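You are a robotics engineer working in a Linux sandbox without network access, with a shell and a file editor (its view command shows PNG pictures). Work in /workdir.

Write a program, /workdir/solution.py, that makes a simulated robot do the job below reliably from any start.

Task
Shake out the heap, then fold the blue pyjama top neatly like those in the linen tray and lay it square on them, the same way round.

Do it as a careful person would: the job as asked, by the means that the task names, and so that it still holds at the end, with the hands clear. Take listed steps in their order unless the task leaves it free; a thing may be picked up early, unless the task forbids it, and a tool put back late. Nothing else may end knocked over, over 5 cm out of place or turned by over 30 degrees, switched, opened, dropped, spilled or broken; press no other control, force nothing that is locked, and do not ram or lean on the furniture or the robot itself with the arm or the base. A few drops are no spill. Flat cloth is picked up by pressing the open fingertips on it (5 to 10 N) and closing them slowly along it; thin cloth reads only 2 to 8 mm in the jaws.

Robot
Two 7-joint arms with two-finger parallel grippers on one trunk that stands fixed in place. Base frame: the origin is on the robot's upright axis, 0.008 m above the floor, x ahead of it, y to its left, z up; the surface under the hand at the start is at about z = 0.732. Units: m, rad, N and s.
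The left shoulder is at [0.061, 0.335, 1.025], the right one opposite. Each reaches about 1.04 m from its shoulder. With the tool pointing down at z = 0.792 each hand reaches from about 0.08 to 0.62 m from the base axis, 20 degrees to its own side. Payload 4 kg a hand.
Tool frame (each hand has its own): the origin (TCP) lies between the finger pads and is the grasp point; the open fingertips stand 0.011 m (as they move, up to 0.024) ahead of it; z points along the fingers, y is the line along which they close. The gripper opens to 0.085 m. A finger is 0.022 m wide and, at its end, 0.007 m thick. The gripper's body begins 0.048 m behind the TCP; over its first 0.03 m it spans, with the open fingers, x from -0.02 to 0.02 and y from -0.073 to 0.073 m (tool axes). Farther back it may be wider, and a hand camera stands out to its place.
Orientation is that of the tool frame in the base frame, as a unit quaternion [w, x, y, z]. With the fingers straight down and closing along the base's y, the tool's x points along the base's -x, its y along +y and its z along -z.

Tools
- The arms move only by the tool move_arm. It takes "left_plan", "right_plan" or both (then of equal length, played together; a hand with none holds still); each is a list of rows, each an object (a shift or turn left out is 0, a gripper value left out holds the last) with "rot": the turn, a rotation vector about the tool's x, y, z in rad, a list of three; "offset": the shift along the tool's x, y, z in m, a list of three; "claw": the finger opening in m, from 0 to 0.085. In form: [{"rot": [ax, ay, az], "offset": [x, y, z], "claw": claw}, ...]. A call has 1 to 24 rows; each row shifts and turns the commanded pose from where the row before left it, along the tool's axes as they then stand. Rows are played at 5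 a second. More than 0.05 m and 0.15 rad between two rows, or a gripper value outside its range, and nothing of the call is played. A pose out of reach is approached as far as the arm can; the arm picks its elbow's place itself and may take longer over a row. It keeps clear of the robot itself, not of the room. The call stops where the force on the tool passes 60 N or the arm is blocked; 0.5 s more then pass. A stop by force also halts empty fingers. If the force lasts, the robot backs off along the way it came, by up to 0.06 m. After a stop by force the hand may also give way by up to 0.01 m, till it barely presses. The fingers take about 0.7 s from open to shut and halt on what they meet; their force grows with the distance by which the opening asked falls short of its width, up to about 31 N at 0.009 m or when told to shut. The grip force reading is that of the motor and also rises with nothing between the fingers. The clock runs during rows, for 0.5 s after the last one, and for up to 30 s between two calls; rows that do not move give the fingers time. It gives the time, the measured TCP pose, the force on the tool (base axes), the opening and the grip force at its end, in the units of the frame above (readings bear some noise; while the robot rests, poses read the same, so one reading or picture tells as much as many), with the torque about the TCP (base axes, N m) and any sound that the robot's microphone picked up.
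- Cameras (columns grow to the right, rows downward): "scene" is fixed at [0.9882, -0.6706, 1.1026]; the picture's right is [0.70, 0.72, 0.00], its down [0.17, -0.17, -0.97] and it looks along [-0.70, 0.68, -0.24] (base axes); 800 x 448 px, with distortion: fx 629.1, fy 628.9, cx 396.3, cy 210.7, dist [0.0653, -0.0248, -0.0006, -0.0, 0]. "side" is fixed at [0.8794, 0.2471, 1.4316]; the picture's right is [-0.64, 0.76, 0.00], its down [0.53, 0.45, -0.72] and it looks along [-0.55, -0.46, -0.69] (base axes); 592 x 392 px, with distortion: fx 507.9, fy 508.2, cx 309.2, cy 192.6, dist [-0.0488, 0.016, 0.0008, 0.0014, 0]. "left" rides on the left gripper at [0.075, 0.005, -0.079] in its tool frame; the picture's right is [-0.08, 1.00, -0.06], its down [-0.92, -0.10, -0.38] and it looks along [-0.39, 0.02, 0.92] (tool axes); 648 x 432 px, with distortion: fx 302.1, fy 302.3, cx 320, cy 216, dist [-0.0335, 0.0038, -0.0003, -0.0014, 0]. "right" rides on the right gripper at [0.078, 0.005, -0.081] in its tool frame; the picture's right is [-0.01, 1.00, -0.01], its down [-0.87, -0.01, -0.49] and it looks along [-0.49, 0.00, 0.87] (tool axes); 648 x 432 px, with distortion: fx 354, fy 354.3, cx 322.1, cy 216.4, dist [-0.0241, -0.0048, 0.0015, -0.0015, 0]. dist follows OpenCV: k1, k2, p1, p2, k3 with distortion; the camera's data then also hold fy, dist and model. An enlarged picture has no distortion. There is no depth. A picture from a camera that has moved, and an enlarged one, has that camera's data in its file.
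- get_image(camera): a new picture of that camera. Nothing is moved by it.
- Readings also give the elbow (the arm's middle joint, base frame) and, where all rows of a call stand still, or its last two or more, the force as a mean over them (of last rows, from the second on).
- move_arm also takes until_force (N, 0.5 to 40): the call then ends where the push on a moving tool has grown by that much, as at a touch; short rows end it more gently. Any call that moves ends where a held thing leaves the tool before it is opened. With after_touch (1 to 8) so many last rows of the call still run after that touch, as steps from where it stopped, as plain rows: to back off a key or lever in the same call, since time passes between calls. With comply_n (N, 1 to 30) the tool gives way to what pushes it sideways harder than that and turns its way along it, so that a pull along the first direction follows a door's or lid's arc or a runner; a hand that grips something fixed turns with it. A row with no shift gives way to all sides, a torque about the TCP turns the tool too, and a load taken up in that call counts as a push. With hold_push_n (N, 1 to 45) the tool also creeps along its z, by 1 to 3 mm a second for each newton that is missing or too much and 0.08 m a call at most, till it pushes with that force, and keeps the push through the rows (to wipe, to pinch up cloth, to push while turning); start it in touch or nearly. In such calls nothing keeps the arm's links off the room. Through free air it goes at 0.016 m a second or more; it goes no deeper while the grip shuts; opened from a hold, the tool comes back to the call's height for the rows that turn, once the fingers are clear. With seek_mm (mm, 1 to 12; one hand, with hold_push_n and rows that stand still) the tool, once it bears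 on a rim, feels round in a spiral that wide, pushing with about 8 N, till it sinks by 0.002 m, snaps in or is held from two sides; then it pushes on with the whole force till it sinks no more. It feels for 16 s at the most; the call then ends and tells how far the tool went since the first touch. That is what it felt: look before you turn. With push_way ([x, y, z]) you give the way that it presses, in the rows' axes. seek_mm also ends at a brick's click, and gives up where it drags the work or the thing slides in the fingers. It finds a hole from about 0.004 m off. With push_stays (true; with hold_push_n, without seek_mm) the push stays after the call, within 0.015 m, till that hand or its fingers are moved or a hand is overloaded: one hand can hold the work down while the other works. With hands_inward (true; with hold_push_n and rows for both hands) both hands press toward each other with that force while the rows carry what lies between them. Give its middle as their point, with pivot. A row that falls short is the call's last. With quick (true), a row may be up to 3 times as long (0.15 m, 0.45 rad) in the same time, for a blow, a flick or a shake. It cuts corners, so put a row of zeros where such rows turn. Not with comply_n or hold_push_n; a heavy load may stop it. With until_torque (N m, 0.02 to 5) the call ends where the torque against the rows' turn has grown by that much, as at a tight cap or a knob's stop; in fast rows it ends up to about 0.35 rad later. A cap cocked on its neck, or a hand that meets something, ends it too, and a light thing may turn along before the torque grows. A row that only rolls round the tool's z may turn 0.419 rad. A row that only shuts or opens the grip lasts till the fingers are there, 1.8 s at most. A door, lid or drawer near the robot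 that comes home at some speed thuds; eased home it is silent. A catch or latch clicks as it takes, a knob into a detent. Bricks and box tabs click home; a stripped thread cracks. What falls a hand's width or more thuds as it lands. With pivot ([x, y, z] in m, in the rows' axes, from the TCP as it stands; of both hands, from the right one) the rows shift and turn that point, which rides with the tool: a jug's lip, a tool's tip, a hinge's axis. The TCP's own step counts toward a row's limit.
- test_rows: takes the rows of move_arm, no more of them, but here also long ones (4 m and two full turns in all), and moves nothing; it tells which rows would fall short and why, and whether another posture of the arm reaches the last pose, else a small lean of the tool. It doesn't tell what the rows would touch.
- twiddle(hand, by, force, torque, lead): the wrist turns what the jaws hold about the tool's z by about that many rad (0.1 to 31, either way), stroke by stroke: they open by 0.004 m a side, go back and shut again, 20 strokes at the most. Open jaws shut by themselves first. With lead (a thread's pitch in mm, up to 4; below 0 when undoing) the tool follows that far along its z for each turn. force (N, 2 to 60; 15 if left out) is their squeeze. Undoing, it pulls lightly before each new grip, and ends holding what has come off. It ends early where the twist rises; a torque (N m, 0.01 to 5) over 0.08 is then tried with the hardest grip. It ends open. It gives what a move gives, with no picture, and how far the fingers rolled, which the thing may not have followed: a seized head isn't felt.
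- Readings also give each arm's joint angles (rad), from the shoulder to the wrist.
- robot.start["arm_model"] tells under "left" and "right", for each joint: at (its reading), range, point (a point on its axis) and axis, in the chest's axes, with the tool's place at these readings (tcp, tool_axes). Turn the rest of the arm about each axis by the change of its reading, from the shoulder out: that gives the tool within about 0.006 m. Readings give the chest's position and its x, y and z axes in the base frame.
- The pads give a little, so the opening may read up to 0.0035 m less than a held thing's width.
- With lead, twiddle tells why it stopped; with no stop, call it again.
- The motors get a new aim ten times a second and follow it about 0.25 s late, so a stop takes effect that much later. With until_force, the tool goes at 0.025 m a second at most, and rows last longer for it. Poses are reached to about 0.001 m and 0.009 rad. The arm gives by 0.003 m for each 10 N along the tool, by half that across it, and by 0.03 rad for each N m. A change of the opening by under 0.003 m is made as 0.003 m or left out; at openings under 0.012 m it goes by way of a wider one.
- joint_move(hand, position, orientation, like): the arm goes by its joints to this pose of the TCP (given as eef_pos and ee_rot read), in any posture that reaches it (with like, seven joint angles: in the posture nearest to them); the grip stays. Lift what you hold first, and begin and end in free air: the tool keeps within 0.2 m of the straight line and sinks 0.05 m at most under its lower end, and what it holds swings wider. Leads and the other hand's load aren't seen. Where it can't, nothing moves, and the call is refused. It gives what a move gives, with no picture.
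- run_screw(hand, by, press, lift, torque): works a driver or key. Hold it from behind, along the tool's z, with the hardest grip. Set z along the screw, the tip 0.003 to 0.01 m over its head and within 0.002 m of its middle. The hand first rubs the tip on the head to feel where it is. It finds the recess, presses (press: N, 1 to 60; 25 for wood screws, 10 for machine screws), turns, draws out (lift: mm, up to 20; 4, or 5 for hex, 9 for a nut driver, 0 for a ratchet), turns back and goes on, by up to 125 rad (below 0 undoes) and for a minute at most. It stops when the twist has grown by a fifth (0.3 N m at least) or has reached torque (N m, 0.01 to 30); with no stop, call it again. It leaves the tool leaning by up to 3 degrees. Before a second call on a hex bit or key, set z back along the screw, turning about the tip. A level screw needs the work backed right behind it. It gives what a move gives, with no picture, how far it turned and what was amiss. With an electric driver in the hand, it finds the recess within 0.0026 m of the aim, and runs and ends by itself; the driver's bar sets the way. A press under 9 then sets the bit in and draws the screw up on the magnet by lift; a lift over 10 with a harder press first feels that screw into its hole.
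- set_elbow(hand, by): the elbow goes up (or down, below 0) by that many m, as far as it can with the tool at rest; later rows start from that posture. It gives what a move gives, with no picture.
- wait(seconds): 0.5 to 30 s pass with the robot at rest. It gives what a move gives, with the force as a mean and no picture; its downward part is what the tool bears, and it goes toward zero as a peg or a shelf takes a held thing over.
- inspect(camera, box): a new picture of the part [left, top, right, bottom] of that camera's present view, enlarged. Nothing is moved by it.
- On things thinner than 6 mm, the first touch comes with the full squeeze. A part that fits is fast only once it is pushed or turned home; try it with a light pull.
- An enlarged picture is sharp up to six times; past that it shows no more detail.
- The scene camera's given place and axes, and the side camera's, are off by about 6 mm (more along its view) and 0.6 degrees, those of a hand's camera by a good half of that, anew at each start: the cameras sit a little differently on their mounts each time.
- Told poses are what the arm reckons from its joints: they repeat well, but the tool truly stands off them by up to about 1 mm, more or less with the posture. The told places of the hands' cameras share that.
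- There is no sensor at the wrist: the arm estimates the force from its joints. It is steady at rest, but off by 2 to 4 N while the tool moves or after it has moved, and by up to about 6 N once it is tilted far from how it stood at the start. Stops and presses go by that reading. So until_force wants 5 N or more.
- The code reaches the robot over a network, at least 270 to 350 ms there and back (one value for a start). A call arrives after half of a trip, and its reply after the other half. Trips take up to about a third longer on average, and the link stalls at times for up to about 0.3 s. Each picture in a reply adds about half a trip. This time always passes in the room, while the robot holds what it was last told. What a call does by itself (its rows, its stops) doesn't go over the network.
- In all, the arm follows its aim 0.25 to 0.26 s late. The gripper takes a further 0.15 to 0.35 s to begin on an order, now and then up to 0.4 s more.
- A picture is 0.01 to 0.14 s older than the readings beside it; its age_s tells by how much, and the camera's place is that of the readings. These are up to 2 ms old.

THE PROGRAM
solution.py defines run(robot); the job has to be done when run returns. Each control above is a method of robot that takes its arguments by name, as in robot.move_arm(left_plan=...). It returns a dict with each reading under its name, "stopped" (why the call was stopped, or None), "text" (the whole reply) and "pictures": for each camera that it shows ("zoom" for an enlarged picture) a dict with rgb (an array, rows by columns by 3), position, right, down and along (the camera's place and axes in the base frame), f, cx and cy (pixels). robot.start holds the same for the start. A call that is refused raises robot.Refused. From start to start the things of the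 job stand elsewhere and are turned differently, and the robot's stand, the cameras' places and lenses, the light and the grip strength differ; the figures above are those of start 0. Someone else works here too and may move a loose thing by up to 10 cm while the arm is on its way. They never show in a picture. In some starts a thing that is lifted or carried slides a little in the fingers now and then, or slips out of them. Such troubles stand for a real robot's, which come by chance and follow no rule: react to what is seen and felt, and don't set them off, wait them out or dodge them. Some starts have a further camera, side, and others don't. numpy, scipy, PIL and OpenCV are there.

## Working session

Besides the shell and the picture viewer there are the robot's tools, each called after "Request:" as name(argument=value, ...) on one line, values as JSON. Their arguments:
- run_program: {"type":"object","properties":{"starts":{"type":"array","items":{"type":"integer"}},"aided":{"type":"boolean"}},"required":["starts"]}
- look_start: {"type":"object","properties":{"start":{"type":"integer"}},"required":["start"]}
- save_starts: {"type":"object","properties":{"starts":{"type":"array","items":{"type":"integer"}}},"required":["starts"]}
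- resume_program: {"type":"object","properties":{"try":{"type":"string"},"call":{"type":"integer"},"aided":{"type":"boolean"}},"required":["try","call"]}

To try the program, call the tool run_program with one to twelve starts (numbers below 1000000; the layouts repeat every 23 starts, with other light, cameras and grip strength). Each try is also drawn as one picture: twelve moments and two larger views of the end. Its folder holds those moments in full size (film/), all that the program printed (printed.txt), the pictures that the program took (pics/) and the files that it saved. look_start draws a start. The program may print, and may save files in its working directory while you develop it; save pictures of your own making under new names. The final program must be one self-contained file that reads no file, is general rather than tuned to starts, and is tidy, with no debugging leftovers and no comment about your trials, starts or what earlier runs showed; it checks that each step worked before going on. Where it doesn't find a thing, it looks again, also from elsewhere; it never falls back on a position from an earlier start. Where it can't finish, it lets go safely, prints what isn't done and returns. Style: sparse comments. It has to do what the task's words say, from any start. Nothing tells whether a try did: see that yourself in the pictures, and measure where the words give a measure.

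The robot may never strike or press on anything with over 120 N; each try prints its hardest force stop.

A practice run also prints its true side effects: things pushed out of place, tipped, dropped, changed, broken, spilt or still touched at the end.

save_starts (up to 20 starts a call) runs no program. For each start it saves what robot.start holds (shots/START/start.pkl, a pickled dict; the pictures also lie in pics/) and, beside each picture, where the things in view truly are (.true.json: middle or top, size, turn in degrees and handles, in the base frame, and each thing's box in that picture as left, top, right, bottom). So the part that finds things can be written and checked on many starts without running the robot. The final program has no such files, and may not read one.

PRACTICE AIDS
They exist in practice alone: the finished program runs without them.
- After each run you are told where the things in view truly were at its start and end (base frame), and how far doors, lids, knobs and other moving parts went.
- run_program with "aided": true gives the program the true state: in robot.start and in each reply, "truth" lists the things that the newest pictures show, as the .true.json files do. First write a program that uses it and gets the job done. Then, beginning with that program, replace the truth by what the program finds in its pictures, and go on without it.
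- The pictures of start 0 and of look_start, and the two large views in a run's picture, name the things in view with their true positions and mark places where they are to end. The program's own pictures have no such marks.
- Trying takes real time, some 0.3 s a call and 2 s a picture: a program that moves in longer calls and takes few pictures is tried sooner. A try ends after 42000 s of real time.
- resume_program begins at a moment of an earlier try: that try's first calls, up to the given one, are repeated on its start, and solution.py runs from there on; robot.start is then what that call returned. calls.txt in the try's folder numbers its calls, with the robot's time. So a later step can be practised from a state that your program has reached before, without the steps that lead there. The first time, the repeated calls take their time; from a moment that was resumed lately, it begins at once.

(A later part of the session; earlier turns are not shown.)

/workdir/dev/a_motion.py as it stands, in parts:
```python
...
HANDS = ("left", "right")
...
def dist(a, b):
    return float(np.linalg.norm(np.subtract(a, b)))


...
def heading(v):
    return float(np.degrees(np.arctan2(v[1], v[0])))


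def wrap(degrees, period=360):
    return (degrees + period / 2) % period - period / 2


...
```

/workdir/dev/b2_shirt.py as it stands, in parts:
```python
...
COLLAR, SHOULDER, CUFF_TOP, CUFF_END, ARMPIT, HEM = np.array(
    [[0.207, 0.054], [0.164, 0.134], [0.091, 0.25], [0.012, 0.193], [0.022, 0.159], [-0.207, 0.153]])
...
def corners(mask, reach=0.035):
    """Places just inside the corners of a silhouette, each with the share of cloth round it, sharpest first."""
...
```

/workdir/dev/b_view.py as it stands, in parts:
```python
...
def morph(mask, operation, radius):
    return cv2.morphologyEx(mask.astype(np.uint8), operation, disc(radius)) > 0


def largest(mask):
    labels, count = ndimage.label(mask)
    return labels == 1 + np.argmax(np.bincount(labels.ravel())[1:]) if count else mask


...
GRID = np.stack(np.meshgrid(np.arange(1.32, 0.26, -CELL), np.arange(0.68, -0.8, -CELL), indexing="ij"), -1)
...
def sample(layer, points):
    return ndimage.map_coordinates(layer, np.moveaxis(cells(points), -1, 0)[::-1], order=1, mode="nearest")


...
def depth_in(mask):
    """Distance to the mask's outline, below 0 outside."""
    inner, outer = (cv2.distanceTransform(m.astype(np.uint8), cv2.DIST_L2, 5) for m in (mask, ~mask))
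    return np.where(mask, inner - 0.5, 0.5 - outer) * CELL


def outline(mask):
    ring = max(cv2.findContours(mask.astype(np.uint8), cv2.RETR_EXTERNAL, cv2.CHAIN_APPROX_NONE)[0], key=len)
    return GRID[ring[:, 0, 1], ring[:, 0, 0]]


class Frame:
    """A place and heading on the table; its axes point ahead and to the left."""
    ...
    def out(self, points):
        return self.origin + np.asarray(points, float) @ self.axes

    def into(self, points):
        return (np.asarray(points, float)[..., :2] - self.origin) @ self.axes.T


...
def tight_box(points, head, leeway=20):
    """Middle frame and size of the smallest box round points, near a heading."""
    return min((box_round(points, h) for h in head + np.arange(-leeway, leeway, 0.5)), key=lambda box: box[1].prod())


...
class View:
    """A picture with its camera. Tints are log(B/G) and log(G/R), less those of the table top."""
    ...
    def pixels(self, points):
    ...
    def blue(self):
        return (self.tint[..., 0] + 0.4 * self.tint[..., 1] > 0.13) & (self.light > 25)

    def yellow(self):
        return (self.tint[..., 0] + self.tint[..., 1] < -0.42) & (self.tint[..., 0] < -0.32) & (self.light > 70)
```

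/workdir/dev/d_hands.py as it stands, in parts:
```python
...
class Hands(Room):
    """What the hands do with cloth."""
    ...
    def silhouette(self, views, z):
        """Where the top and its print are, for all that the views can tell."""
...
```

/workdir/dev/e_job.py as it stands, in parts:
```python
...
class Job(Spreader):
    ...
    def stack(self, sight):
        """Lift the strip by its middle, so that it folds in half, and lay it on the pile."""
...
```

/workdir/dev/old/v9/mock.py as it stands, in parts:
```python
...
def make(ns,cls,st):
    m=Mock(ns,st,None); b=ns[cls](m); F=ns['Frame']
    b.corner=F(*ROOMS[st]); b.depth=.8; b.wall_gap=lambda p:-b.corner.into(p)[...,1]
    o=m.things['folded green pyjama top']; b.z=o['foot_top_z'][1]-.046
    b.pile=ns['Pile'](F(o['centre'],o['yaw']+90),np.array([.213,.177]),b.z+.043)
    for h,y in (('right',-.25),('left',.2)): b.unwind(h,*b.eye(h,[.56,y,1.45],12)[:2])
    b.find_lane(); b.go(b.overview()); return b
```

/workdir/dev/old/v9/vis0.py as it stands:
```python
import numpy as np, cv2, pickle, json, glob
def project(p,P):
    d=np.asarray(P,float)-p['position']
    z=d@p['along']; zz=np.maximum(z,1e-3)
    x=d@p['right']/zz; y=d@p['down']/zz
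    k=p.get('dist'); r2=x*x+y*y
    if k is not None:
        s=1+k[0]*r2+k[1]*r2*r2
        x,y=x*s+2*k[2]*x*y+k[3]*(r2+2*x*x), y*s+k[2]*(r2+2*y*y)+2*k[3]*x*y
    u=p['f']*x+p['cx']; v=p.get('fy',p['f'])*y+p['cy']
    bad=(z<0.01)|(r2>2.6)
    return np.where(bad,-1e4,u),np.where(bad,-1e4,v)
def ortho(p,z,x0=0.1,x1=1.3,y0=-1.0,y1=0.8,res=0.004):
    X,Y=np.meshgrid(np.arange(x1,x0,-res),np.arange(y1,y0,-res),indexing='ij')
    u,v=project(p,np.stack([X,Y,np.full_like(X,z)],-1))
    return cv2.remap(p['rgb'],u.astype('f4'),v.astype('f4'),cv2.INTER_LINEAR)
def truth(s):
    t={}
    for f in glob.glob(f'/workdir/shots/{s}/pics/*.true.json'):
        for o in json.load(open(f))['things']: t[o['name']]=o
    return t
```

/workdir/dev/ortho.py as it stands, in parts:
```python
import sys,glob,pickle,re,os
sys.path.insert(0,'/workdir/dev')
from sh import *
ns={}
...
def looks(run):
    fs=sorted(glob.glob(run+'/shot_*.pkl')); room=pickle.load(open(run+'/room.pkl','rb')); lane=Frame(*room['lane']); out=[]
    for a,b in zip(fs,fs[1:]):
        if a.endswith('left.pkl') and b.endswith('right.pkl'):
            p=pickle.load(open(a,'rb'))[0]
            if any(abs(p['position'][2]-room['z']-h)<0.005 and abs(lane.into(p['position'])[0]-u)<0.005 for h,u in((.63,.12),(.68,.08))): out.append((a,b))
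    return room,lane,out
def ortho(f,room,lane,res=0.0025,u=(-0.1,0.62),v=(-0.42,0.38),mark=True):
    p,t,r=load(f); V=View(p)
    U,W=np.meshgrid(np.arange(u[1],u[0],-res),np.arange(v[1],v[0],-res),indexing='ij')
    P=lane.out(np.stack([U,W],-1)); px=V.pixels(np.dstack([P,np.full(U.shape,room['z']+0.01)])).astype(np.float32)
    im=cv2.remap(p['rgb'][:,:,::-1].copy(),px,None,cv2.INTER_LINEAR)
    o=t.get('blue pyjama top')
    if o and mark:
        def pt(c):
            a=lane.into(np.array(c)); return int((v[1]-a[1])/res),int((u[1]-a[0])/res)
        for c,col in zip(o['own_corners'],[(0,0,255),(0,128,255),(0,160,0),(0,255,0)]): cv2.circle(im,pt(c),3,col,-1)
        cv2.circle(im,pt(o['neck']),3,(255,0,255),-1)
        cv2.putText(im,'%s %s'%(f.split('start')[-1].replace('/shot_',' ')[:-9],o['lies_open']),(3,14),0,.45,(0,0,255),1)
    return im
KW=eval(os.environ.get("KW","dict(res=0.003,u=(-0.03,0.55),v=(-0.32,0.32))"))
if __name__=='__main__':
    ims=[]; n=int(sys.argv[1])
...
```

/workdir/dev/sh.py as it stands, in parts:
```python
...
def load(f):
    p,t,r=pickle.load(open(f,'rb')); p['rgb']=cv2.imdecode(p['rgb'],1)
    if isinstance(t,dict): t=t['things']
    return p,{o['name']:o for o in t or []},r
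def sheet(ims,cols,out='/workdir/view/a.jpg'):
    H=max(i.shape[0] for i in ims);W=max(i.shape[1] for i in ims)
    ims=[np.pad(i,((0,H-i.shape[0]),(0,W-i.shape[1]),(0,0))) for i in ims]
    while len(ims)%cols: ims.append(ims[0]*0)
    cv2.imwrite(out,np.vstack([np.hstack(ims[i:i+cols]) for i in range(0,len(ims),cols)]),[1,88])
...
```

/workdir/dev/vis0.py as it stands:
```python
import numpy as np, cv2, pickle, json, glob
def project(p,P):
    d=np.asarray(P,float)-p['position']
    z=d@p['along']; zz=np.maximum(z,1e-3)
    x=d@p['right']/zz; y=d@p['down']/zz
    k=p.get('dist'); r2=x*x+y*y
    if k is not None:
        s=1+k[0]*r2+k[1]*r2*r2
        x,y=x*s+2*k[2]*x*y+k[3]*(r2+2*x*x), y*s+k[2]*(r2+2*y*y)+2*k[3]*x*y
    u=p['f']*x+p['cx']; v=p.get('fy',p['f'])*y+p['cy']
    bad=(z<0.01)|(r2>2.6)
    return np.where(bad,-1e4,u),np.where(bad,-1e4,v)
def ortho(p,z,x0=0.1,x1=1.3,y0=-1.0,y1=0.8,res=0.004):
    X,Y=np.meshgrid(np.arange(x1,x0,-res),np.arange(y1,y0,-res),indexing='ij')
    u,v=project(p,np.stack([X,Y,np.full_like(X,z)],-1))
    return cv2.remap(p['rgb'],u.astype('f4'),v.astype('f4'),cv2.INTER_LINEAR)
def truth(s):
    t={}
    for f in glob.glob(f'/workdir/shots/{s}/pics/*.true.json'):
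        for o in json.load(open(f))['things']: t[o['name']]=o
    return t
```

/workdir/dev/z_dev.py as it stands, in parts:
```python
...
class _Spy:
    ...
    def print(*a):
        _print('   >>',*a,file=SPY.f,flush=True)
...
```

View /workdir/view/a.jpg

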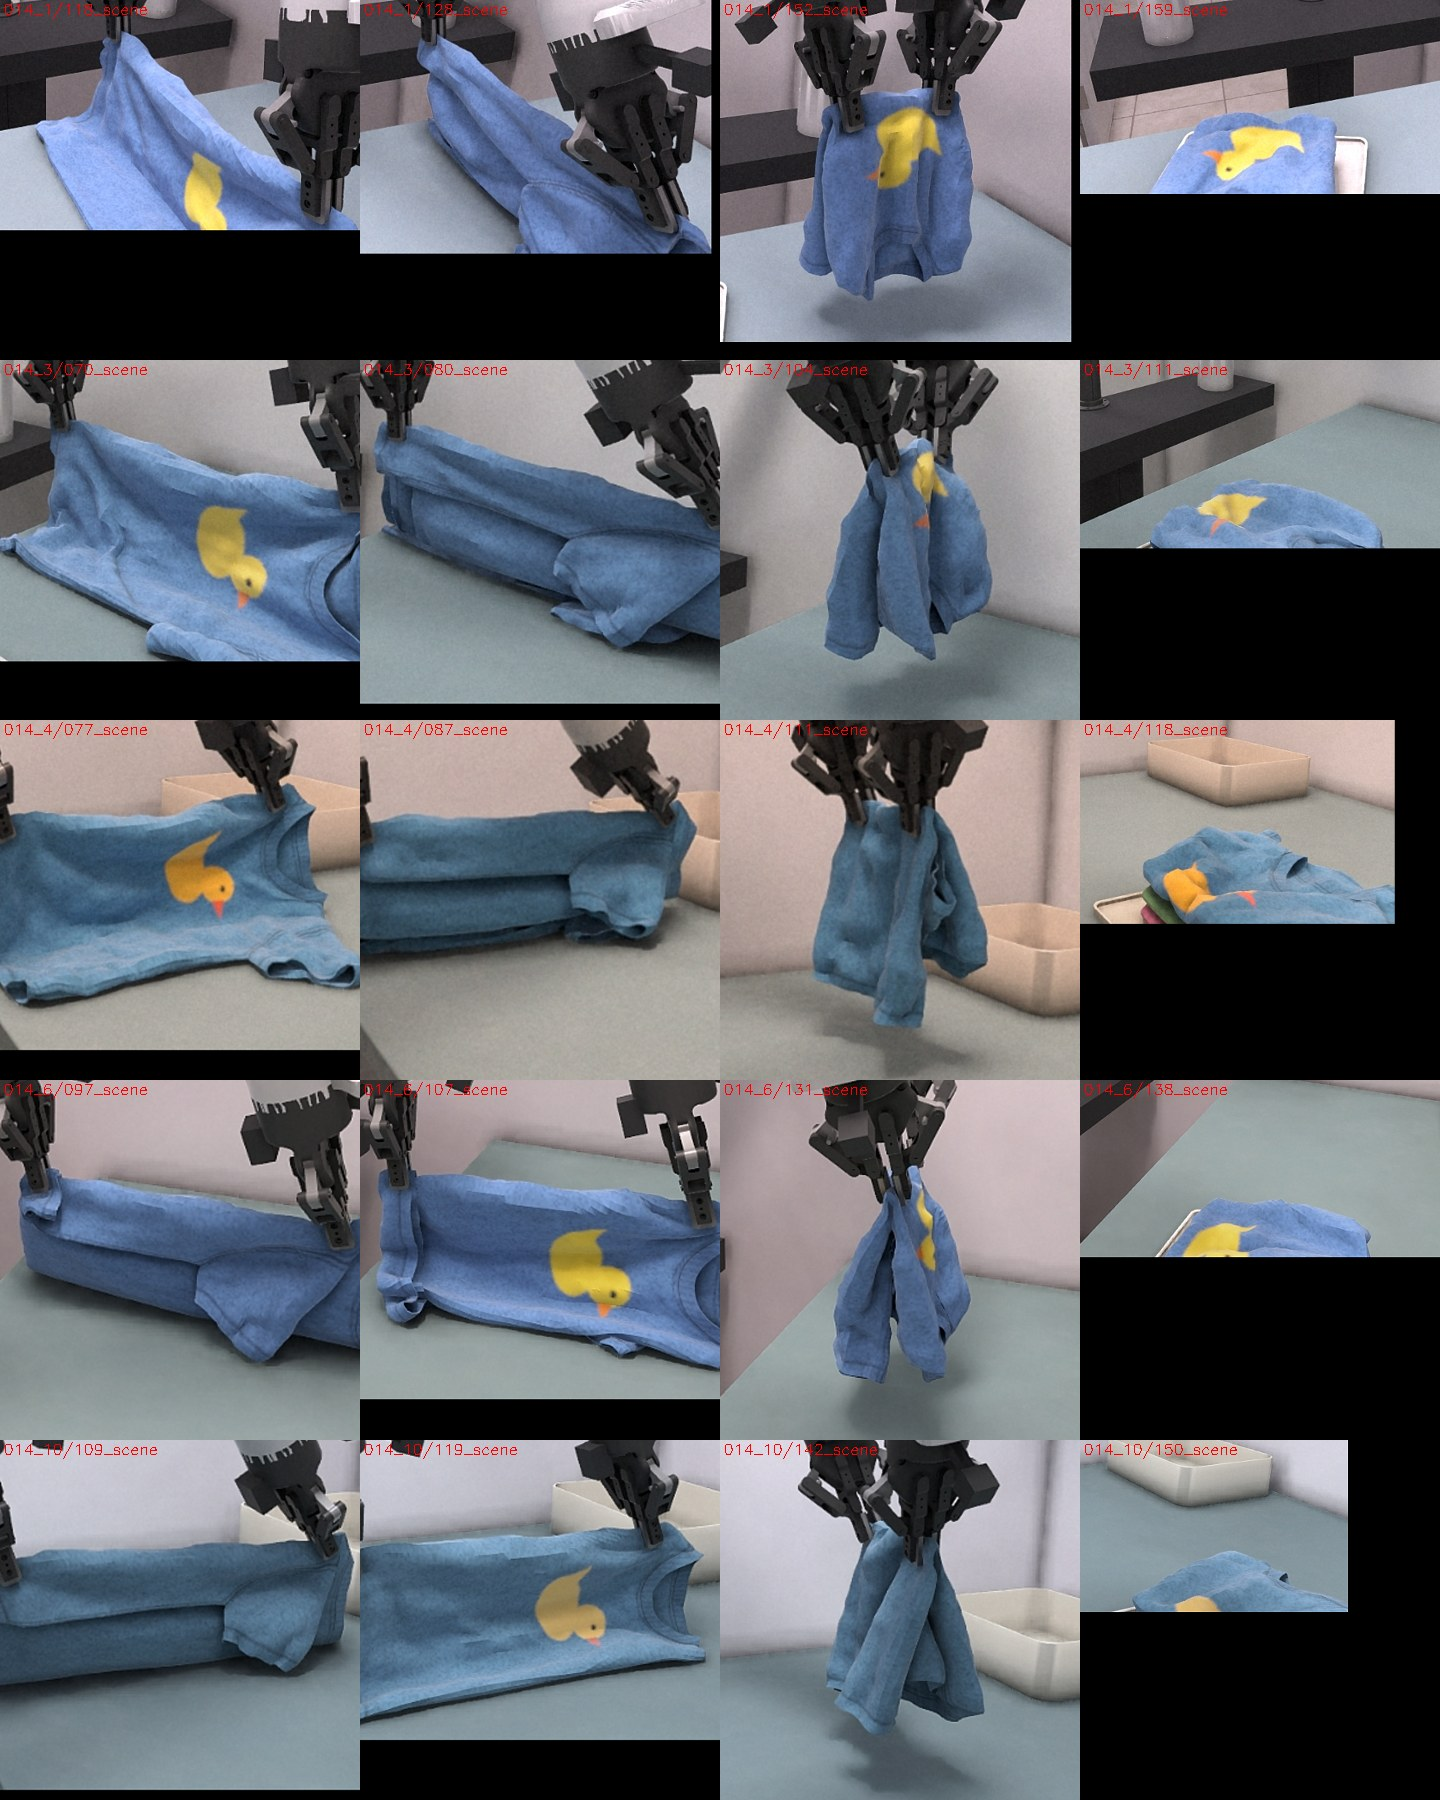

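```bash
cd /workdir/dev && cat > meas.py <<'E'
import sys
sys.path.insert(0,'/workdir/dev')
from ortho import *
np.set_printoptions(precision=0,suppress=True,linewidth=200)
def meas(f,run):
    p,t,r=load(f); room=pickle.load(open(run+'/room.pkl','rb'))
    o=t['blue pyjama top']; gs=[v for k,v in t.items() if k.startswith('folded')]
    if not gs: return None
    gr=max(gs,key=lambda v:v['centre'][2]); fr=Frame(gr['centre'],gr['yaw']+90); top=gr['foot_top_z'][1]; W,L=gr['size'][:2]
    V=View(p,room['tints']['right']); z=top+0.012
    a=np.arange(.15,-.15,-.001); U,Wd=np.meshgrid(a,a,indexing='ij'); P=fr.out(np.stack([U,Wd],-1))
    px=V.pixels(np.dstack([P,np.full(U.shape,z)])).astype(np.float32)
    im=cv2.remap(p['rgb'][:,:,::-1].copy(),px,None,cv2.INTER_CUBIC)
    m=ndimage.binary_fill_holes(largest(cv2.remap((V.blue()|morph(V.yellow(),cv2.MORPH_DILATE,2)).astype(np.float32),px,None,cv2.INTER_LINEAR)>.5))
    if m.sum()<1000: return None
    pts=np.c_[U[m],Wd[m]]; box,size=tight_box(pts,0)
    ws=[m[abs(a-u)<.01].any(0).sum() for u in(-.08,-.03,.02,.07)]
    e=np.array([pts[:,0].max()-L/2,-pts[:,0].min()-L/2,pts[:,1].max()-W/2,-pts[:,1].min()-W/2])*1000
    print('%-10s'%f.split('start')[-1].replace('/shot','')[:-10],gr['name'][7:10],'dsize',(size-[L,W])*1000,'turn %.0f'%box.head,'fill %.2f'%(m.sum()*1e-6/size.prod()),'far,near,l,r',e,'w',*ws,'neck',fr.into(o['neck'])*1000,'hem',*(fr.into(np.array(o['own_corners'][:2]))*1000),'thick %.0f'%((o['top_z']-top)*1000),o['lies_open'])
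    cv2.rectangle(im,(int(150-W*500),int(150-L*500)),(int(150+W*500),int(150+L*500)),(0,0,255),1)
    for c,col in zip(o['own_corners'],[(0,0,255),(0,128,255),(0,160,0),(0,255,0)]):
        q=150-fr.into(np.array(c))*1000; cv2.circle(im,(int(q[1]),int(q[0])),2,col,-1)
    cv2.putText(im,f.split('start')[-1].replace('/shot','')[:-10],(3,14),0,.5,(0,0,255),1)
    return im
if __name__=='__main__':
    ims=[]
    for run in sys.argv[1:]:
        f=run if run.endswith('pkl') else sorted(glob.glob(run+'/shot_*_right.pkl'))[-1]
        im=meas(f,os.path.dirname(f))
        if im is not None: ims.append(im)
    sheet(ims,min(5,len(ims)))
E
python3 meas.py ../runs/014_start{0,1,3,4,5,6,7,8,9,10}; python3 - <<'E'
from ortho import *
np.set_printoptions(precision=3,suppress=True,linewidth=200)
for s in (0,1,3,4,5,6,7,8,9,10):
    run=f'../runs/014_start{s}'; room,lane,L=looks(run); p,t,r=load(L[-1][1]); P=room['pile']
    gs=[v for k,v in t.items() if k.startswith('folded')]; gr=max(gs,key=lambda v:v['centre'][2]); fr=Frame(gr['centre'],gr['yaw']+90)
    print(s,gr['size'],P[2],fr.into(P[0]),round(wrap(P[1]-fr.head),1),round(P[3]-gr['foot_top_z'][1],3),[round(load(l[1])[1]['blue pyjama top']['top_z']-room['z'],3) for l in L[-4:-1]],round(room['z']-t['linen tray']['foot_top_z'][0],4))
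E
```

```text
0_128      gre dsize [-17.  30.] turn -2 fill 0.86 far,near,l,r [-5. -7. 16. 19.] w 182 191 208 225 neck [102.  -6.] hem [ 71. 100.] [ 75. -78.] thick 41 0.29
1_166      gre dsize [-6.  8.] turn 1 fill 0.93 far,near,l,r [-1.  1.  5.  6.] w 181 193 200 198 neck [105.   1.] hem [73. 50.] [ 86. -52.] thick 43 0.28
3_118      gre dsize [-7. 29.] turn 2 fill 0.89 far,near,l,r [ 3.  1. 23.  8.] w 186 200 216 220 neck [106.   1.] hem [103.  78.] [ 94. -59.] thick 49 0.28
4_125      gre dsize [ 8. 42.] turn 0 fill 0.85 far,near,l,r [ 8.  5.  6. 41.] w 188 212 236 205 neck [ 65. -32.] hem [104.  72.] [112. -81.] thick 50 0.31
5_116      gre dsize [-26.  14.] turn -2 fill 0.88 far,near,l,r [-12.  -8. -12.  30.] w 172 186 203 205 neck [ 80. -24.] hem [36. 85.] [ 88. -94.] thick 46 0.25
6_145      gre dsize [-20.  36.] turn -9 fill 0.84 far,near,l,r [-9. -2. 17. 29.] w 182 198 228 223 neck [ 81. -28.] hem [ 40. 104.] [  42. -109.] thick 51 0.27
7_117      gre dsize [-26.  22.] turn 0 fill 0.83 far,near,l,r [-18.  -0.  12.  15.] w 166 189 212 200 neck [83.  2.] hem [ 3. 92.] [  46. -103.] thick 42 0.25
8_135      gre dsize [-4. 30.] turn -2 fill 0.88 far,near,l,r [12. -8. 15. 19.] w 194 199 213 224 neck [113. -44.] hem [72. 82.] [ 84. -53.] thick 43 0.31
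9_123      gre dsize [-12.  39.] turn -1 fill 0.87 far,near,l,r [-1. -4. 27. 17.] w 189 204 232 215 neck [102. -14.] hem [ 52. 108.] [  36. -106.] thick 42 0.3
10_158     gre dsize [-16.  23.] turn -0 fill 0.87 far,near,l,r [-9. -1.  9. 19.] w 173 192 207 218 neck [88. -8.] hem [104.  71.] [ 77. -36.] thick 42 0.27Traceback (most recent call last):
  File "<stdin>", line 5, in <module>
ValueError: max() iterable argument is empty
```

View /workdir/view/a.jpg

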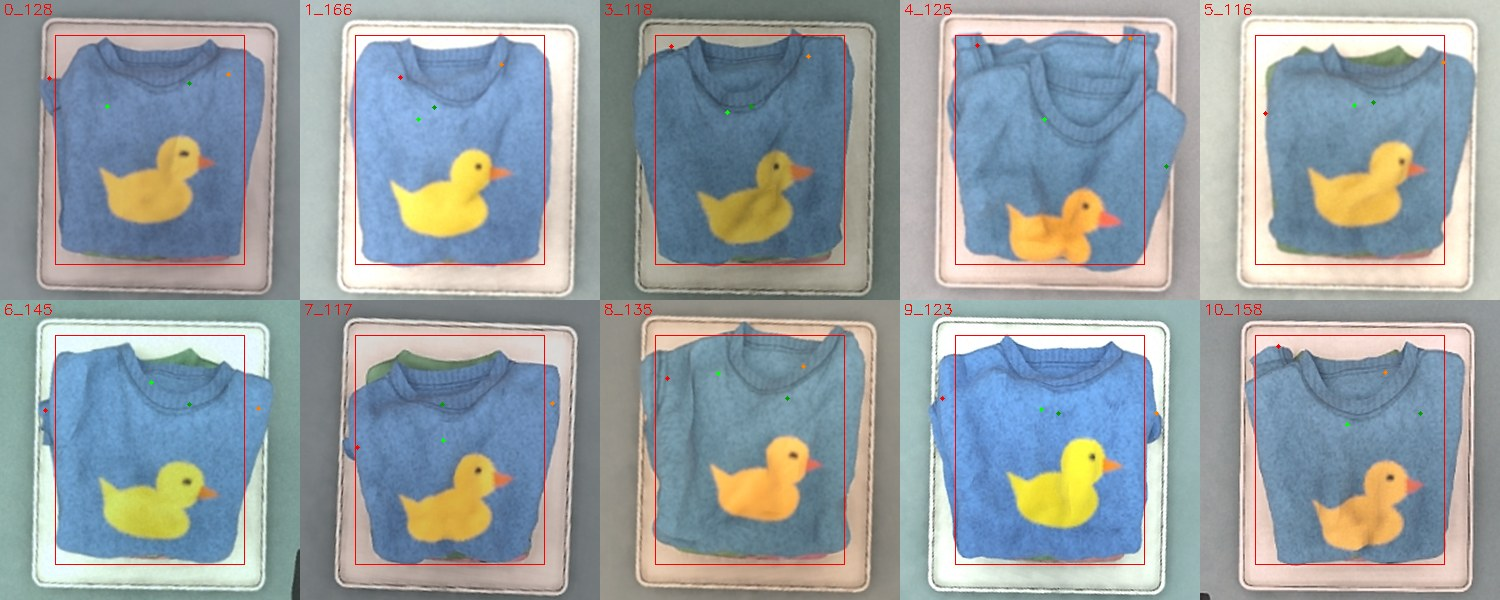

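```bash
cd /workdir/dev && python3 - <<'E'
from ortho import *
import vis0
np.set_printoptions(precision=3,suppress=True,linewidth=200)
for s in (0,1,3,4,5,6,7,8,9,10):
    run=f'../runs/014_start{s}'; room,lane,L=looks(run); fs=sorted(glob.glob(run+'/shot_*.pkl')); p,t,r=load(fs[fs.index(L[-1][0])-1]); P=room['pile']
    gs=[v for k,v in t.items() if k.startswith('folded')]; gr=max(gs,key=lambda v:v['centre'][2]); fr=Frame(gr['centre'],gr['yaw']+90)
    print(s,gr['size'],P[2],fr.into(P[0]),round(wrap(P[1]-fr.head),1),round(P[3]-gr['foot_top_z'][1],3),np.array([load(l[1])[1]['blue pyjama top']['top_z']-room['z'] for l in L[-4:-1]]),round(room['z']-t['linen tray']['foot_top_z'][0],4))
for s in range(20):
    T=vis0.truth(s); print(s,[(k[:10],v['size']) for k,v in T.items() if 'size' in v])
E
grep -h ">>" ../runs/014_start2/log.txt | sed -E 's/(\.[0-9]{4})[0-9]+/\1/g' | head -22|tail -19; grep -B8 "BARRED the other" ../runs/014_start11/log.txt | cut -c1-300;  grep -B3 -A9 "BARRED the wall 7" ../runs/014_start1/log.txt | cut -c1-300; grep -h '!!' ../runs/014_start*/log.txt | sed -E 's/[0-9.-]+/N/g' | sort | uniq -c | sort -rn | head -20
```

```text
0 [0.189, 0.229, 0.021] [0.214 0.177] [-0.003 -0.001] 0.7 -0.006 [0.023 0.024 0.034] -0.0002
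1 [0.189, 0.229, 0.021] [0.213 0.177] [-0.006 -0.001] 1.5 -0.004 [0.03  0.025 0.031] -0.0005
3 [0.189, 0.229, 0.021] [0.212 0.177] [-0.004  0.001] 0.4 -0.003 [0.027 0.028 0.027] 0.0002
4 [0.189, 0.229, 0.021] [0.214 0.178] [0.002 0.   ] 0.3 -0.004 [0.025 0.032 0.032] -0.0007
5 [0.189, 0.229, 0.021] [0.212 0.176] [-0.001 -0.004] 0.8 -0.004 [0.035 0.034 0.042] 0.0001
6 [0.189, 0.229, 0.021] [0.213 0.176] [-0.     0.005] 1.0 -0.012 [0.056 0.051 0.04 ] -0.0005
7 [0.189, 0.229, 0.021] [0.212 0.177] [-0.003 -0.003] 0.3 -0.008 [0.027 0.044 0.043] 0.0006
8 [0.189, 0.229, 0.021] [0.214 0.177] [-0.001 -0.001] 0.5 -0.007 [0.03  0.031 0.028] -0.0005
9 [0.189, 0.229, 0.021] [0.214 0.176] [-0.003  0.004] 0.1 -0.002 [0.035 0.043 0.043] -0.0004
10 [0.189, 0.229, 0.021] [0.212 0.176] [-0.001 -0.002] 1.1 -0.01 [0.034 0.034 0.028] -0.0006
0 [('folded gre', [0.189, 0.229, 0.021]), ('folded pin', [0.189, 0.229, 0.021]), ('linen tray', [0.26, 0.3, 0.011])]
1 [('folded gre', [0.189, 0.229, 0.021]), ('folded pin', [0.189, 0.229, 0.021]), ('linen tray', [0.26, 0.3, 0.011])]
2 [('folded gre', [0.189, 0.229, 0.021]), ('folded pin', [0.189, 0.229, 0.021]), ('wash tub', [0.32, 0.25, 0.09]), ('linen tray', [0.26, 0.3, 0.011])]
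3 [('folded gre', [0.189, 0.229, 0.021]), ('folded pin', [0.189, 0.229, 0.021]), ('linen tray', [0.26, 0.3, 0.011])]
4 [('folded gre', [0.189, 0.229, 0.021]), ('folded pin', [0.189, 0.229, 0.021])]
5 [('folded gre', [0.189, 0.229, 0.021]), ('folded pin', [0.189, 0.229, 0.021]), ('linen tray', [0.26, 0.3, 0.011]), ('wash tub', [0.32, 0.25, 0.09])]
6 [('folded gre', [0.189, 0.229, 0.021]), ('wash tub', [0.32, 0.25, 0.09]), ('folded pin', [0.189, 0.229, 0.021]), ('linen tray', [0.26, 0.3, 0.011])]
7 [('folded gre', [0.189, 0.229, 0.021]), ('folded pin', [0.189, 0.229, 0.021]), ('linen tray', [0.26, 0.3, 0.011])]
8 [('folded gre', [0.189, 0.229, 0.021]), ('folded pin', [0.189, 0.229, 0.021]), ('linen tray', [0.26, 0.3, 0.011]), ('wash tub', [0.32, 0.25, 0.09])]
9 [('folded gre', [0.189, 0.229, 0.021]), ('folded pin', [0.189, 0.229, 0.021]), ('linen tray', [0.26, 0.3, 0.011])]
10 []
11 [('wash tub', [0.32, 0.25, 0.09]), ('folded gre', [0.189, 0.229, 0.021]), ('folded pin', [0.189, 0.229, 0.021])]
12 [('folded gre', [0.189, 0.229, 0.021]), ('folded pin', [0.189, 0.229, 0.021]), ('linen tray', [0.26, 0.3, 0.011])]
13 [('folded gre', [0.189, 0.229, 0.021]), ('folded pin', [0.189, 0.229, 0.021]), ('linen tray', [0.26, 0.3, 0.011]), ('wash tub', [0.32, 0.25, 0.09])]
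14 [('folded gre', [0.189, 0.229, 0.021]), ('folded pin', [0.189, 0.229, 0.021]), ('linen tray', [0.26, 0.3, 0.011])]
15 [('folded gre', [0.189, 0.229, 0.021]), ('wash tub', [0.32, 0.25, 0.09]), ('folded pin', [0.189, 0.229, 0.021]), ('linen tray', [0.26, 0.3, 0.011])]
16 [('folded gre', [0.189, 0.229, 0.021]), ('folded pin', [0.189, 0.229, 0.021]), ('linen tray', [0.26, 0.3, 0.011]), ('wash tub', [0.32, 0.25, 0.09])]
17 [('folded gre', [0.189, 0.229, 0.021]), ('folded pin', [0.189, 0.229, 0.021]), ('linen tray', [0.26, 0.3, 0.011]), ('wash tub', [0.32, 0.25, 0.09])]
18 [('folded gre', [0.189, 0.229, 0.021]), ('folded pin', [0.189, 0.229, 0.021]), ('linen tray', [0.26, 0.3, 0.011])]
19 []
   >> flat 0.0357 0.4240 43.0788 0
   >> creased 0.0308 0.5654
   >> flat 0.0489 0.6709 97.6567 0
   >> creased 0.0156 0.8215
   >> flat 0.0558 0.6595 47.0929 0
   >> creased 0.0159 0.8027
   >> flat 0.0576 0.6948 22.5745 0
   >> creased 0.0168 0.8434
   >> flat 0.0465 0.7618 176.1298 0
   >> creased 0.0069 0.9441
   >> flat 0.0353 0.8062 87.3324 0
   >> creased 0.0173 0.9055
   >> flat 0.0474 0.7425 179.9734 0
   >> creased 0.0152 0.9070
   >> flat 0.0361 0.8272 90.2683 0
   >> creased 0.0133 0.9291
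   >> flat 0.0471 0.7637 38.8459 0
   >> creased 0.0094 0.9322
   >> Traceback (most recent call last):
   >> edge -0.08188594209631886 -2.65174566944047 0.016695974617071535
#90 [2232s] t=254.0 move_arm left_plan=8 right_plan=8 quick=True | L [0.786 0.154 0.769] F[ 0.7 -0.7 -0.1] w45.2 ey0.23 q[ 0.3  1.1  0.1  0.9 -0.   0.8 -0.1] | R [0.445 0.19  0.764] F[-0.9 -0.5  0.8] w45.2 ey-0.03 q[ 1.   1.  -0.1  1.2  0.5  0.9 -1.5]
#91 [2289s] t=258.1 move_arm left_plan=7 right_plan=7 hold_push_n=8 push_way=[-0.29463683069739244, -0.007358354240896718, 0.9555809712517624] | L [0.786 0.13  0.763] F[-1.  -1.5  9.3] w6.0 ey0.22 q[ 0.3  1.1  0.1  0.9 -0.   0.8 -0.2] | R [0.444 0.169 0.763] F[ 0.5 -1.1 12.2] w4.8 ey-0.04 q[ 1.   1.
#92 [2349s] t=261.5 move_arm left_plan=8 right_plan=8 | L [0.778 0.031 0.892] F[-0.1  0.5 -1.2] w5.6 ey0.17 q[ 0.5  1.1  0.1  0.6  0.   1.1 -0.3] | R [0.426 0.064 0.894] F[ 0.3 -0.8  2. ] w4.4 ey-0.17 q[ 0.9  0.5 -0.1  1.7  0.4  0.6 -1.4]
#93 [2356s] t=None get_image camera=side
#94 [2366s] t=None get_image camera=scene
#95 [2423s] t=266.0 move_arm left_plan=11 right_plan=11 | L [0.792 0.135 0.775] F[ 0.1 -0.3  0.1] w5.2 ey0.28 q[ 0.1  1.1 -0.1  0.9 -0.2  0.8  0. ] | R [0.439 0.175 0.775] F[-0.4  0.3 -0.2] w4.4 ey-0.00 q[ 1.1  1.1 -0.1  1.   0.5  1.2 -1.4]
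#96 [2478s] t=270.9 move_arm left_plan=7 right_plan=7 | L [0.799 0.186 0.834] F[ 0.2  0.1 -0.2] w20.4 ey0.38 q[-0.1  1.1 -0.6  0.9  0.4  0.9 -0.2] | R [0.445 0.227 0.834] F[-0.1  0.8  1.8] w20.4 ey0.02 q[ 1.1  1.2 -0.1  0.6  0.4  1.5 -1.3]
   >> BARRED the other arm 1
#97 [2836s] t=305.8 move_arm left_plan=6 right_plan=6 hold_push_n=8 push_way=[-0.2058399239395885, -0.0021429694186931247, 0.9785833298159207] | L [ 0.522 -0.115  0.77 ] F[3.3 1.8 8. ] w5.2 ey0.13 q[ 0.6  0.9 -0.2  1.3  0.2  0.7  0.2] | R [ 0.784 -0.128  0.77 ] F[ 0.5 -0.3  8.1] w2.8 ey-0.20 q[ 0.3 
#98 [2875s] t=309.4 move_arm left_plan=11 right_plan=11 quick=True | L [0.638 0.179 1.258] F[ 2.  -1.9 -0.7] w2.4 ey0.34 q[-0.   0.5 -0.7  0.6  0.5  1.6  2.2] | R [ 0.632 -0.104  1.256] F[ 2.5  0.5 -1.5] w2.8 ey-0.22 q[ 0.7  0.4  0.6  0.8 -0.4  1.5 -1.5]
#99 [2921s] t=313.7 move_arm left_plan=9 right_plan=9 quick=True | L [0.637 0.17  1.265] F[ 2.4  0.4 -1.7] w2.4 ey0.34 q[ 0.   0.5 -0.7  0.6  0.5  1.6  2.2] | R [ 0.631 -0.097  1.264] F[ 0.9 -0.4 -1.6] w2.8 ey-0.22 q[ 0.7  0.5  0.7  0.7 -0.4  1.5 -1.5]
   >> BARRED the wall 7
#100 [2943s] t=316.1 move_arm left_plan=3 right_plan=3 | L [0.742 0.191 1.233] F[ 2.6 -1.9 -1.9] w2.4 ey0.34 q[-0.   0.6 -0.7  0.7  0.5  1.3  2.2] | R [ 0.737 -0.084  1.232] F[ 2.2  0.3 -2. ] w2.8 ey-0.20 q[ 0.6  0.6  0.7  0.8 -0.5  1.2 -1.4]
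#101 [2960s] t=317.9 move_arm left_plan=3 right_plan=3 | L [0.851 0.218 1.198] F[ 1.8 -1.3 -1.4] w2.4 ey0.38 q[-0.1  0.8 -0.8  0.5  0.4  1.1  2.4] | R [ 0.845 -0.068  1.198] F[ 1.8  0.9 -1.1] w2.8 ey-0.19 q[ 0.5  0.8  0.6  0.7 -0.6  0.9 -1.4]
   >> BARRED the wall 1
#102 [2981s] t=320.5 joint_move hand=left | L [0.851 0.218 1.198] F[ 3.1 -1.3 -2.4] w2.4 ey0.35 q[-0.   0.8 -0.3  0.5 -0.   1.1  2.5]
#103 [3005s] t=323.6 joint_move hand=right | R [ 0.844 -0.068  1.198] F[ 0.5  0.4 -1.3] w2.8 ey-0.23 q[ 0.4  0.7  0.2  0.7 -0.2  0.9 -1.5]
#104 [3022s] t=325.7 move_arm left_plan=3 right_plan=3 | L [0.836 0.218 1.091] F[ 1.  -0.6 -1.9] w2.4 ey0.34 q[-0.   0.8 -0.3  0.7  0.   1.1  2.5] | R [ 0.827 -0.067  1.091] F[ 0.8  1.1 -1.4] w2.8 ey-0.22 q[ 0.4  0.8  0.2  0.8 -0.2  0.9 -1.5]
#105 [3039s] t=327.9 move_arm left_plan=3 right_plan=3 | L [0.742 0.216 1.012] F[ 1.6 -2.4 -0.7] w2.4 ey0.33 q[ 0.   0.7 -0.2  1.   0.1  1.1  2.4] | R [ 0.737 -0.064  1.012] F[ 0.7  0.5 -0.7] w2.8 ey-0.21 q[ 0.4  0.7  0.2  1.  -0.2  1.  -1.6]
#106 [3050s] t=329.5 move_arm left_plan=3 right_plan=3 | L [0.648 0.218 0.929] F[ 1.7  0.1 -1.6] w2.4 ey0.33 q[ 0.   0.6 -0.2  1.4  0.1  0.8  2.4] | R [ 0.642 -0.062  0.928] F[ 1.7  0.5 -1.5] w2.8 ey-0.20 q[ 0.5  0.7  0.2  1.3 -0.1  0.9 -1.6]
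#107 [3068s] t=331.7 move_arm left_plan=3 right_plan=3 | L [0.553 0.217 0.847] F[ 2.7 -1.8 -0.1] w2.4 ey0.32 q[ 0.   0.6 -0.2  1.8  0.1  0.6  2.3] | R [ 0.549 -0.06   0.846] F[ 2.6  0.7 -0.9] w2.8 ey-0.18 q[ 0.6  0.7  0.2  1.6 -0.2  0.7 -1.7]
     25       !! stopped in row N (left hand): the force on the tool changed by as much as was asked; the commanded pose now lies on the row's line, as far along as the tool got
      6       !! stopped in row N (right hand): the force on the tool changed by as much as was asked; the commanded pose now lies on the row's line, as far along as the tool got
      1       !! stopped in row N (left hand): the held thing left the tool; the commanded pose is now the measured one
```

```bash
cd /workdir/dev && cat sights.py t10.py | head -70; ls -la /workdir/*.pkl /tmp/*.pkl 2>/dev/null; mkdir -p old/v10 && cp a_motion.py b_view.py b2_shirt.py c_room.py d_hands.py e_job.py old/v10/
```

```text
from ortho import *
exec(open('/workdir/dev/b2_shirt.py').read(),ns)
globals().update({k:v for k,v in ns.items() if not k.startswith('__')})
def sight(pair,room):
    masks,marks,seen=[],[],[]; z=room['z']
    for hand,f in zip(HANDS,pair):
        view=View(load(f)[0],room['tints'][hand])
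        blue, yellow = view.blue(), view.yellow()
        labels, _ = ndimage.label(morph(yellow, cv2.MORPH_DILATE, 3))
        mark = np.isin(labels, labels[(labels > 0) & morph(morph(blue, cv2.MORPH_OPEN, 1), cv2.MORPH_DILATE, 1)])
        fingers = morph((view.light < 75) & ~blue & ~view.table(), cv2.MORPH_OPEN, 4)
        seen.append(view.from_above(~morph(fingers, cv2.MORPH_DILATE, 14) | blue, z + 0.006))
        masks.append(view.from_above(blue | mark & ~view.table(), z + 0.006))
    mask = (masks[0] | masks[1]) & (masks[0] | ~seen[0]) & (masks[1] | ~seen[1])
    return ndimage.binary_fill_holes(largest(morph(mask, cv2.MORPH_OPEN, 2)))
def draw(im,lane,pts,col,res=0.0025,u=(-0.1,0.62),v=(-0.42,0.38),closed=True):
    a=lane.into(np.array(pts)); p=np.c_[(v[1]-a[:,1])/res,(u[1]-a[:,0])/res]
    if closed: cv2.polylines(im,[np.round(p*8).astype(np.int32)],True,col,1,cv2.LINE_AA,3)
    else:
        for q in p: cv2.circle(im,tuple(int(x) for x in q),6,col,2)
exec(open('t8.py').read().split('for st in')[0])
V.update(eval('dict(%s)'%sys.argv[1]))
b=make(ns,'Job',10); lane=b.lane;b.silhouette=lambda *a:None; b.view=lambda h:None
b.pile=b.pile._replace(frame=F([.687,-.29],5)); b.close_look(b.lane.out([0.13,0.08]),0)
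b.close_look(b.pile.frame.origin,0,b.stack(rect(F(lane.out([.128,.08]),lane.head+93),.415,.178)))
```

```bash
cd /workdir/dev && cat > data.py <<'E'
"""Collect the silhouettes of all looks: python3 data.py run..."""
from ortho import *
for f in('b2_shirt.py','c_room.py','d_hands.py'): exec(open('/workdir/dev/'+f).read(),ns)
globals().update({k:v for k,v in ns.items() if not k.startswith('__')})
DB='/workdir/dev/looks.pkl'
D=pickle.load(open(DB,'rb')) if os.path.exists(DB) else {}
def un(d): return np.unpackbits(d['mask'])[:GRID.shape[0]*GRID.shape[1]].reshape(GRID.shape[:2])>0
def draw(im,lane,pts,col,closed=False,r=6):
    a=lane.into(np.array(pts)); p=np.c_[(KW['v'][1]-a[:,1])/KW['res'],(KW['u'][1]-a[:,0])/KW['res']]
    if closed: cv2.polylines(im,[np.round(p*8).astype(np.int32)],True,col,1,cv2.LINE_AA,3)
    else:
        for q in p: cv2.circle(im,tuple(int(x) for x in q),r,col,2)
if __name__=='__main__':
  for run in sys.argv[1:]:
    if not os.path.exists(run+'/room.pkl'): continue
    room,lane,L=looks(run)
    for pair in L:
        key=pair[0].split('runs/')[1]
        if key in D: continue
        s=Hands.silhouette(None,[View(load(f)[0],room['tints'][h]) for h,f in zip(HANDS,pair)],room['z']+.006)
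        D[key]=dict(mask=np.packbits(s.mask),mark=GRID[s.mark],truth=load(pair[0])[1].get('blue pyjama top'),room=room,pair=pair)
  pickle.dump(D,open(DB,'wb')); print(len(D))
E
python3 data.py ../runs/{006,009,014}_start*; cat >> b2_shirt.py <<'E'


def square_end(mask):
    """Places inside the two corners of an end of the silhouette that has the shape of the hem, or None."""
    best, ring = (0.008, None), outline(mask)
    for (a, _), (b, _) in itertools.permutations(corners(mask), 2):
        if abs(dist(a, b) + 0.028 - 2 * HEM[1]) < 0.04:
            ahead, aside = Frame((a + b) / 2, heading(a - b) - 90).into(ring).T
            end = ahead < 0.12
            miss = np.minimum(ahead[end] + 0.014, dist(a, b) / 2 + 0.014 - np.abs(aside[end]))
            best = min(best, (np.sqrt(np.mean(miss ** 2)), [a, b]), key=lambda fit: fit[0])
    return best
E
cat > t12.py <<'E'
from data import *
src=open('b2_shirt.py').read().replace('(0.008, None)','(1, None)'); exec(src,ns)
R=[]
for k,d in D.items():
    m=un(d); o=d['truth']
    if not o or not m.any(): continue
    e,P=ns['square_end'](m); hem=np.array(o['own_corners'])[:2,:2]
    free=dist(*hem)>.25 and (sample(depth_in(m),hem)<.02).all()
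    ok=P is not None and spatial.distance.cdist(P,hem).min(1).max()<.06
    R.append((e,k,ok,free,P))
R.sort(key=lambda r:r[0])
print(' '.join('%.1f%s'%(e*1000,'+' if ok else 'X') for e,k,ok,free,P in R if e<.03))
ims=[]
for e,k,ok,free,P in R:
    if (e<.014 and not ok) or (free and e>.009):
        d=D[k]; lane=Frame(*d['room']['lane']); im=ortho(d['pair'][0],d['room'],lane,**KW)
        if P: draw(im,lane,P,(0,0,0))
        cv2.putText(im,'%.1f'%(e*1000),(3,30),0,.5,(0,0,0),1); ims.append(im)
print(len(ims)); sheet(ims[:40],8)
E
python3 t12.py
```

```text
256
3.0+ 3.4+ 3.8+ 4.6+ 4.8+ 4.9+ 5.0+ 5.0+ 5.2+ 5.2+ 5.6+ 5.6X 5.8X 5.8+ 5.9+ 6.0+ 6.0+ 6.5+ 6.7+ 6.7+ 6.7+ 6.8X 6.9+ 6.9X 7.0+ 7.2+ 7.2+ 7.2+ 7.2+ 7.3+ 7.4+ 7.6+ 7.7+ 7.8+ 8.0X 8.0+ 8.3+ 8.3+ 8.4+ 8.5+ 8.5+ 8.5+ 8.6+ 8.6+ 8.6+ 8.8+ 8.8+ 8.8+ 8.8+ 8.9+ 9.1+ 9.2+ 9.2+ 9.3+ 9.4+ 9.6+ 9.6X 9.6+ 9.9+ 9.9+ 10.0+ 10.1+ 10.8+ 11.1+ 11.9+ 12.2+ 12.3+ 12.6+ 13.0+ 13.0X 13.2X 13.2X 13.8X 13.9X 14.3X 14.7X 15.0X 15.3+ 15.4X 15.4X 15.9X 15.9X 16.2X 16.4X 17.1X 17.3X 17.5+ 17.5X 17.8X 17.9X 18.5X 19.3X 19.5X 20.0X 20.4X 20.5X 21.2X 21.7X 21.7X 22.1X 22.2X 23.0X 24.5X 25.0X 25.9+ 25.9X 26.0X 26.7X 26.9X 27.0X 27.2X 27.4X 27.6X 27.8X 27.9X 28.0X 28.3X 28.5X 29.4X 29.7X 29.8X 29.9X
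33
```

View /workdir/view/a.jpg

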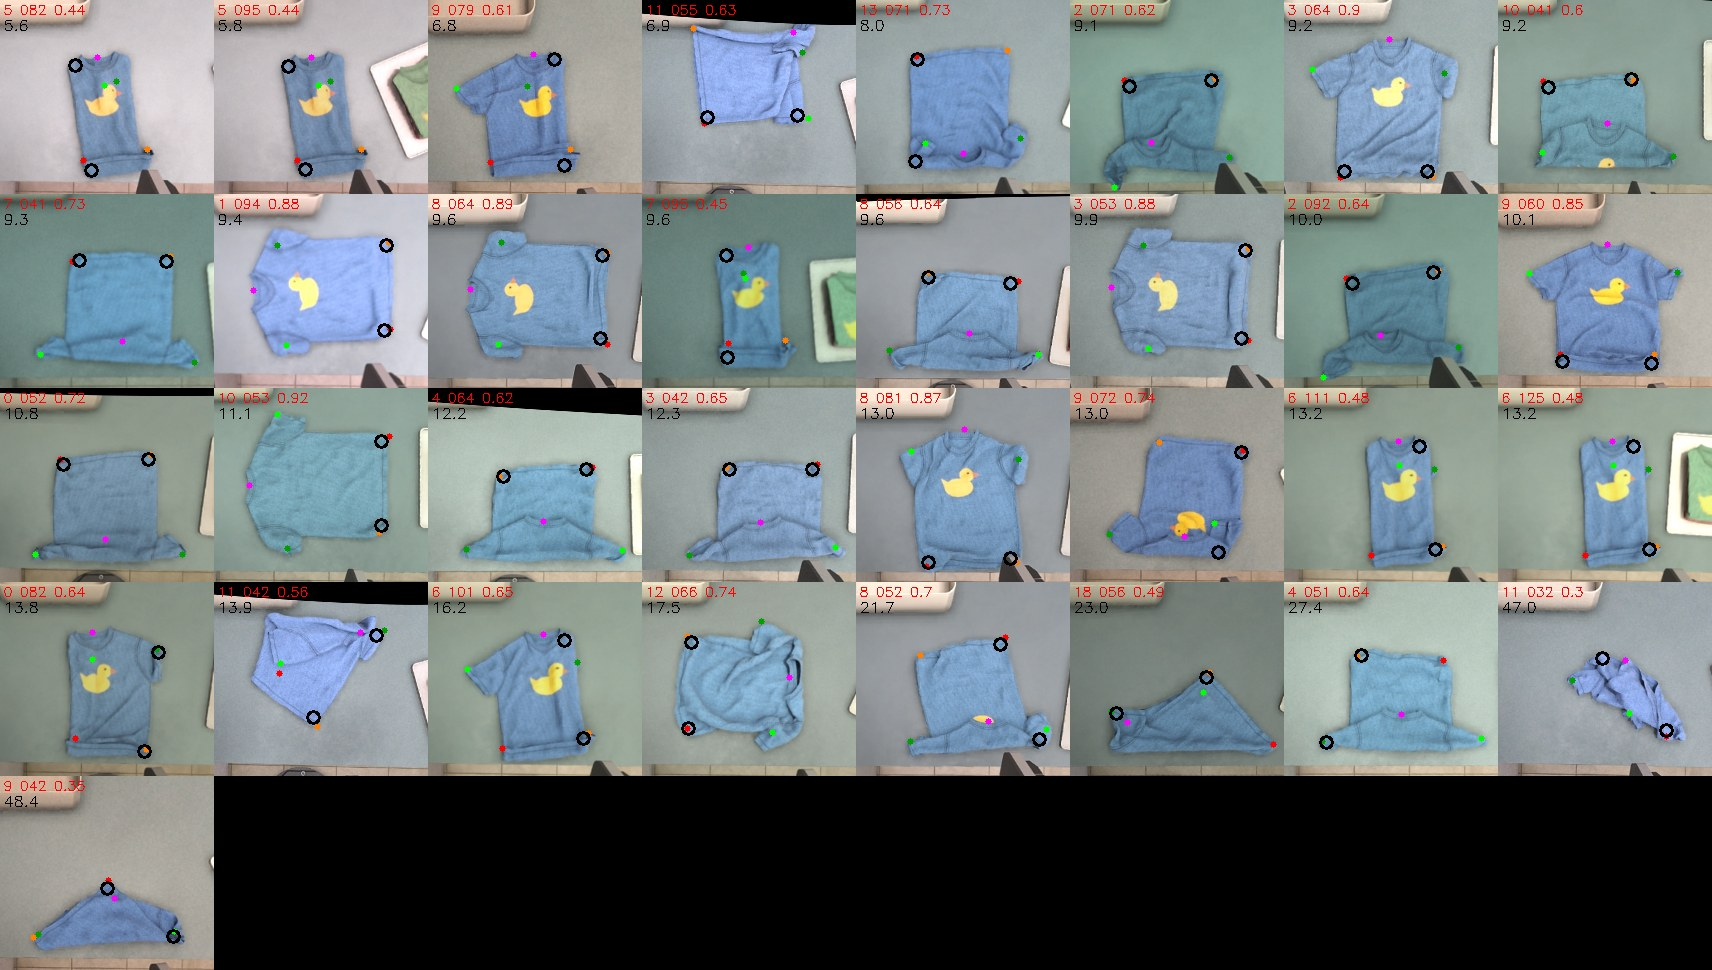

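```bash
cd /workdir/dev && python3 - <<'E'
import glob,pickle,numpy as np
for run in sorted(glob.glob('../runs/0*')):
    last={}; out=[]
    for f in sorted(glob.glob(run+'/shot_*.pkl')):
        t=pickle.load(open(f,'rb'))[1]
        if isinstance(t,dict): t=t['things']
        n=int(f.split('shot_')[1][:3])
        for o in t or []:
            c=np.array(o['centre']); k=o['name']
            if k in last and np.linalg.norm(c-last[k])>0.008 and (k[0]!='b' or n<26) and 'pink' not in k: out.append(f'{n}:{k.split()[1]} {np.round((c-last[k])[:2]*100).astype(int)}')
            last[k]=c
    if out: print(run[8:],*out,sep=' | ')
E
```

```text
Traceback (most recent call last):
  File "<stdin>", line 7, in <module>
ValueError: invalid literal for int() with base 10: '00_'
```

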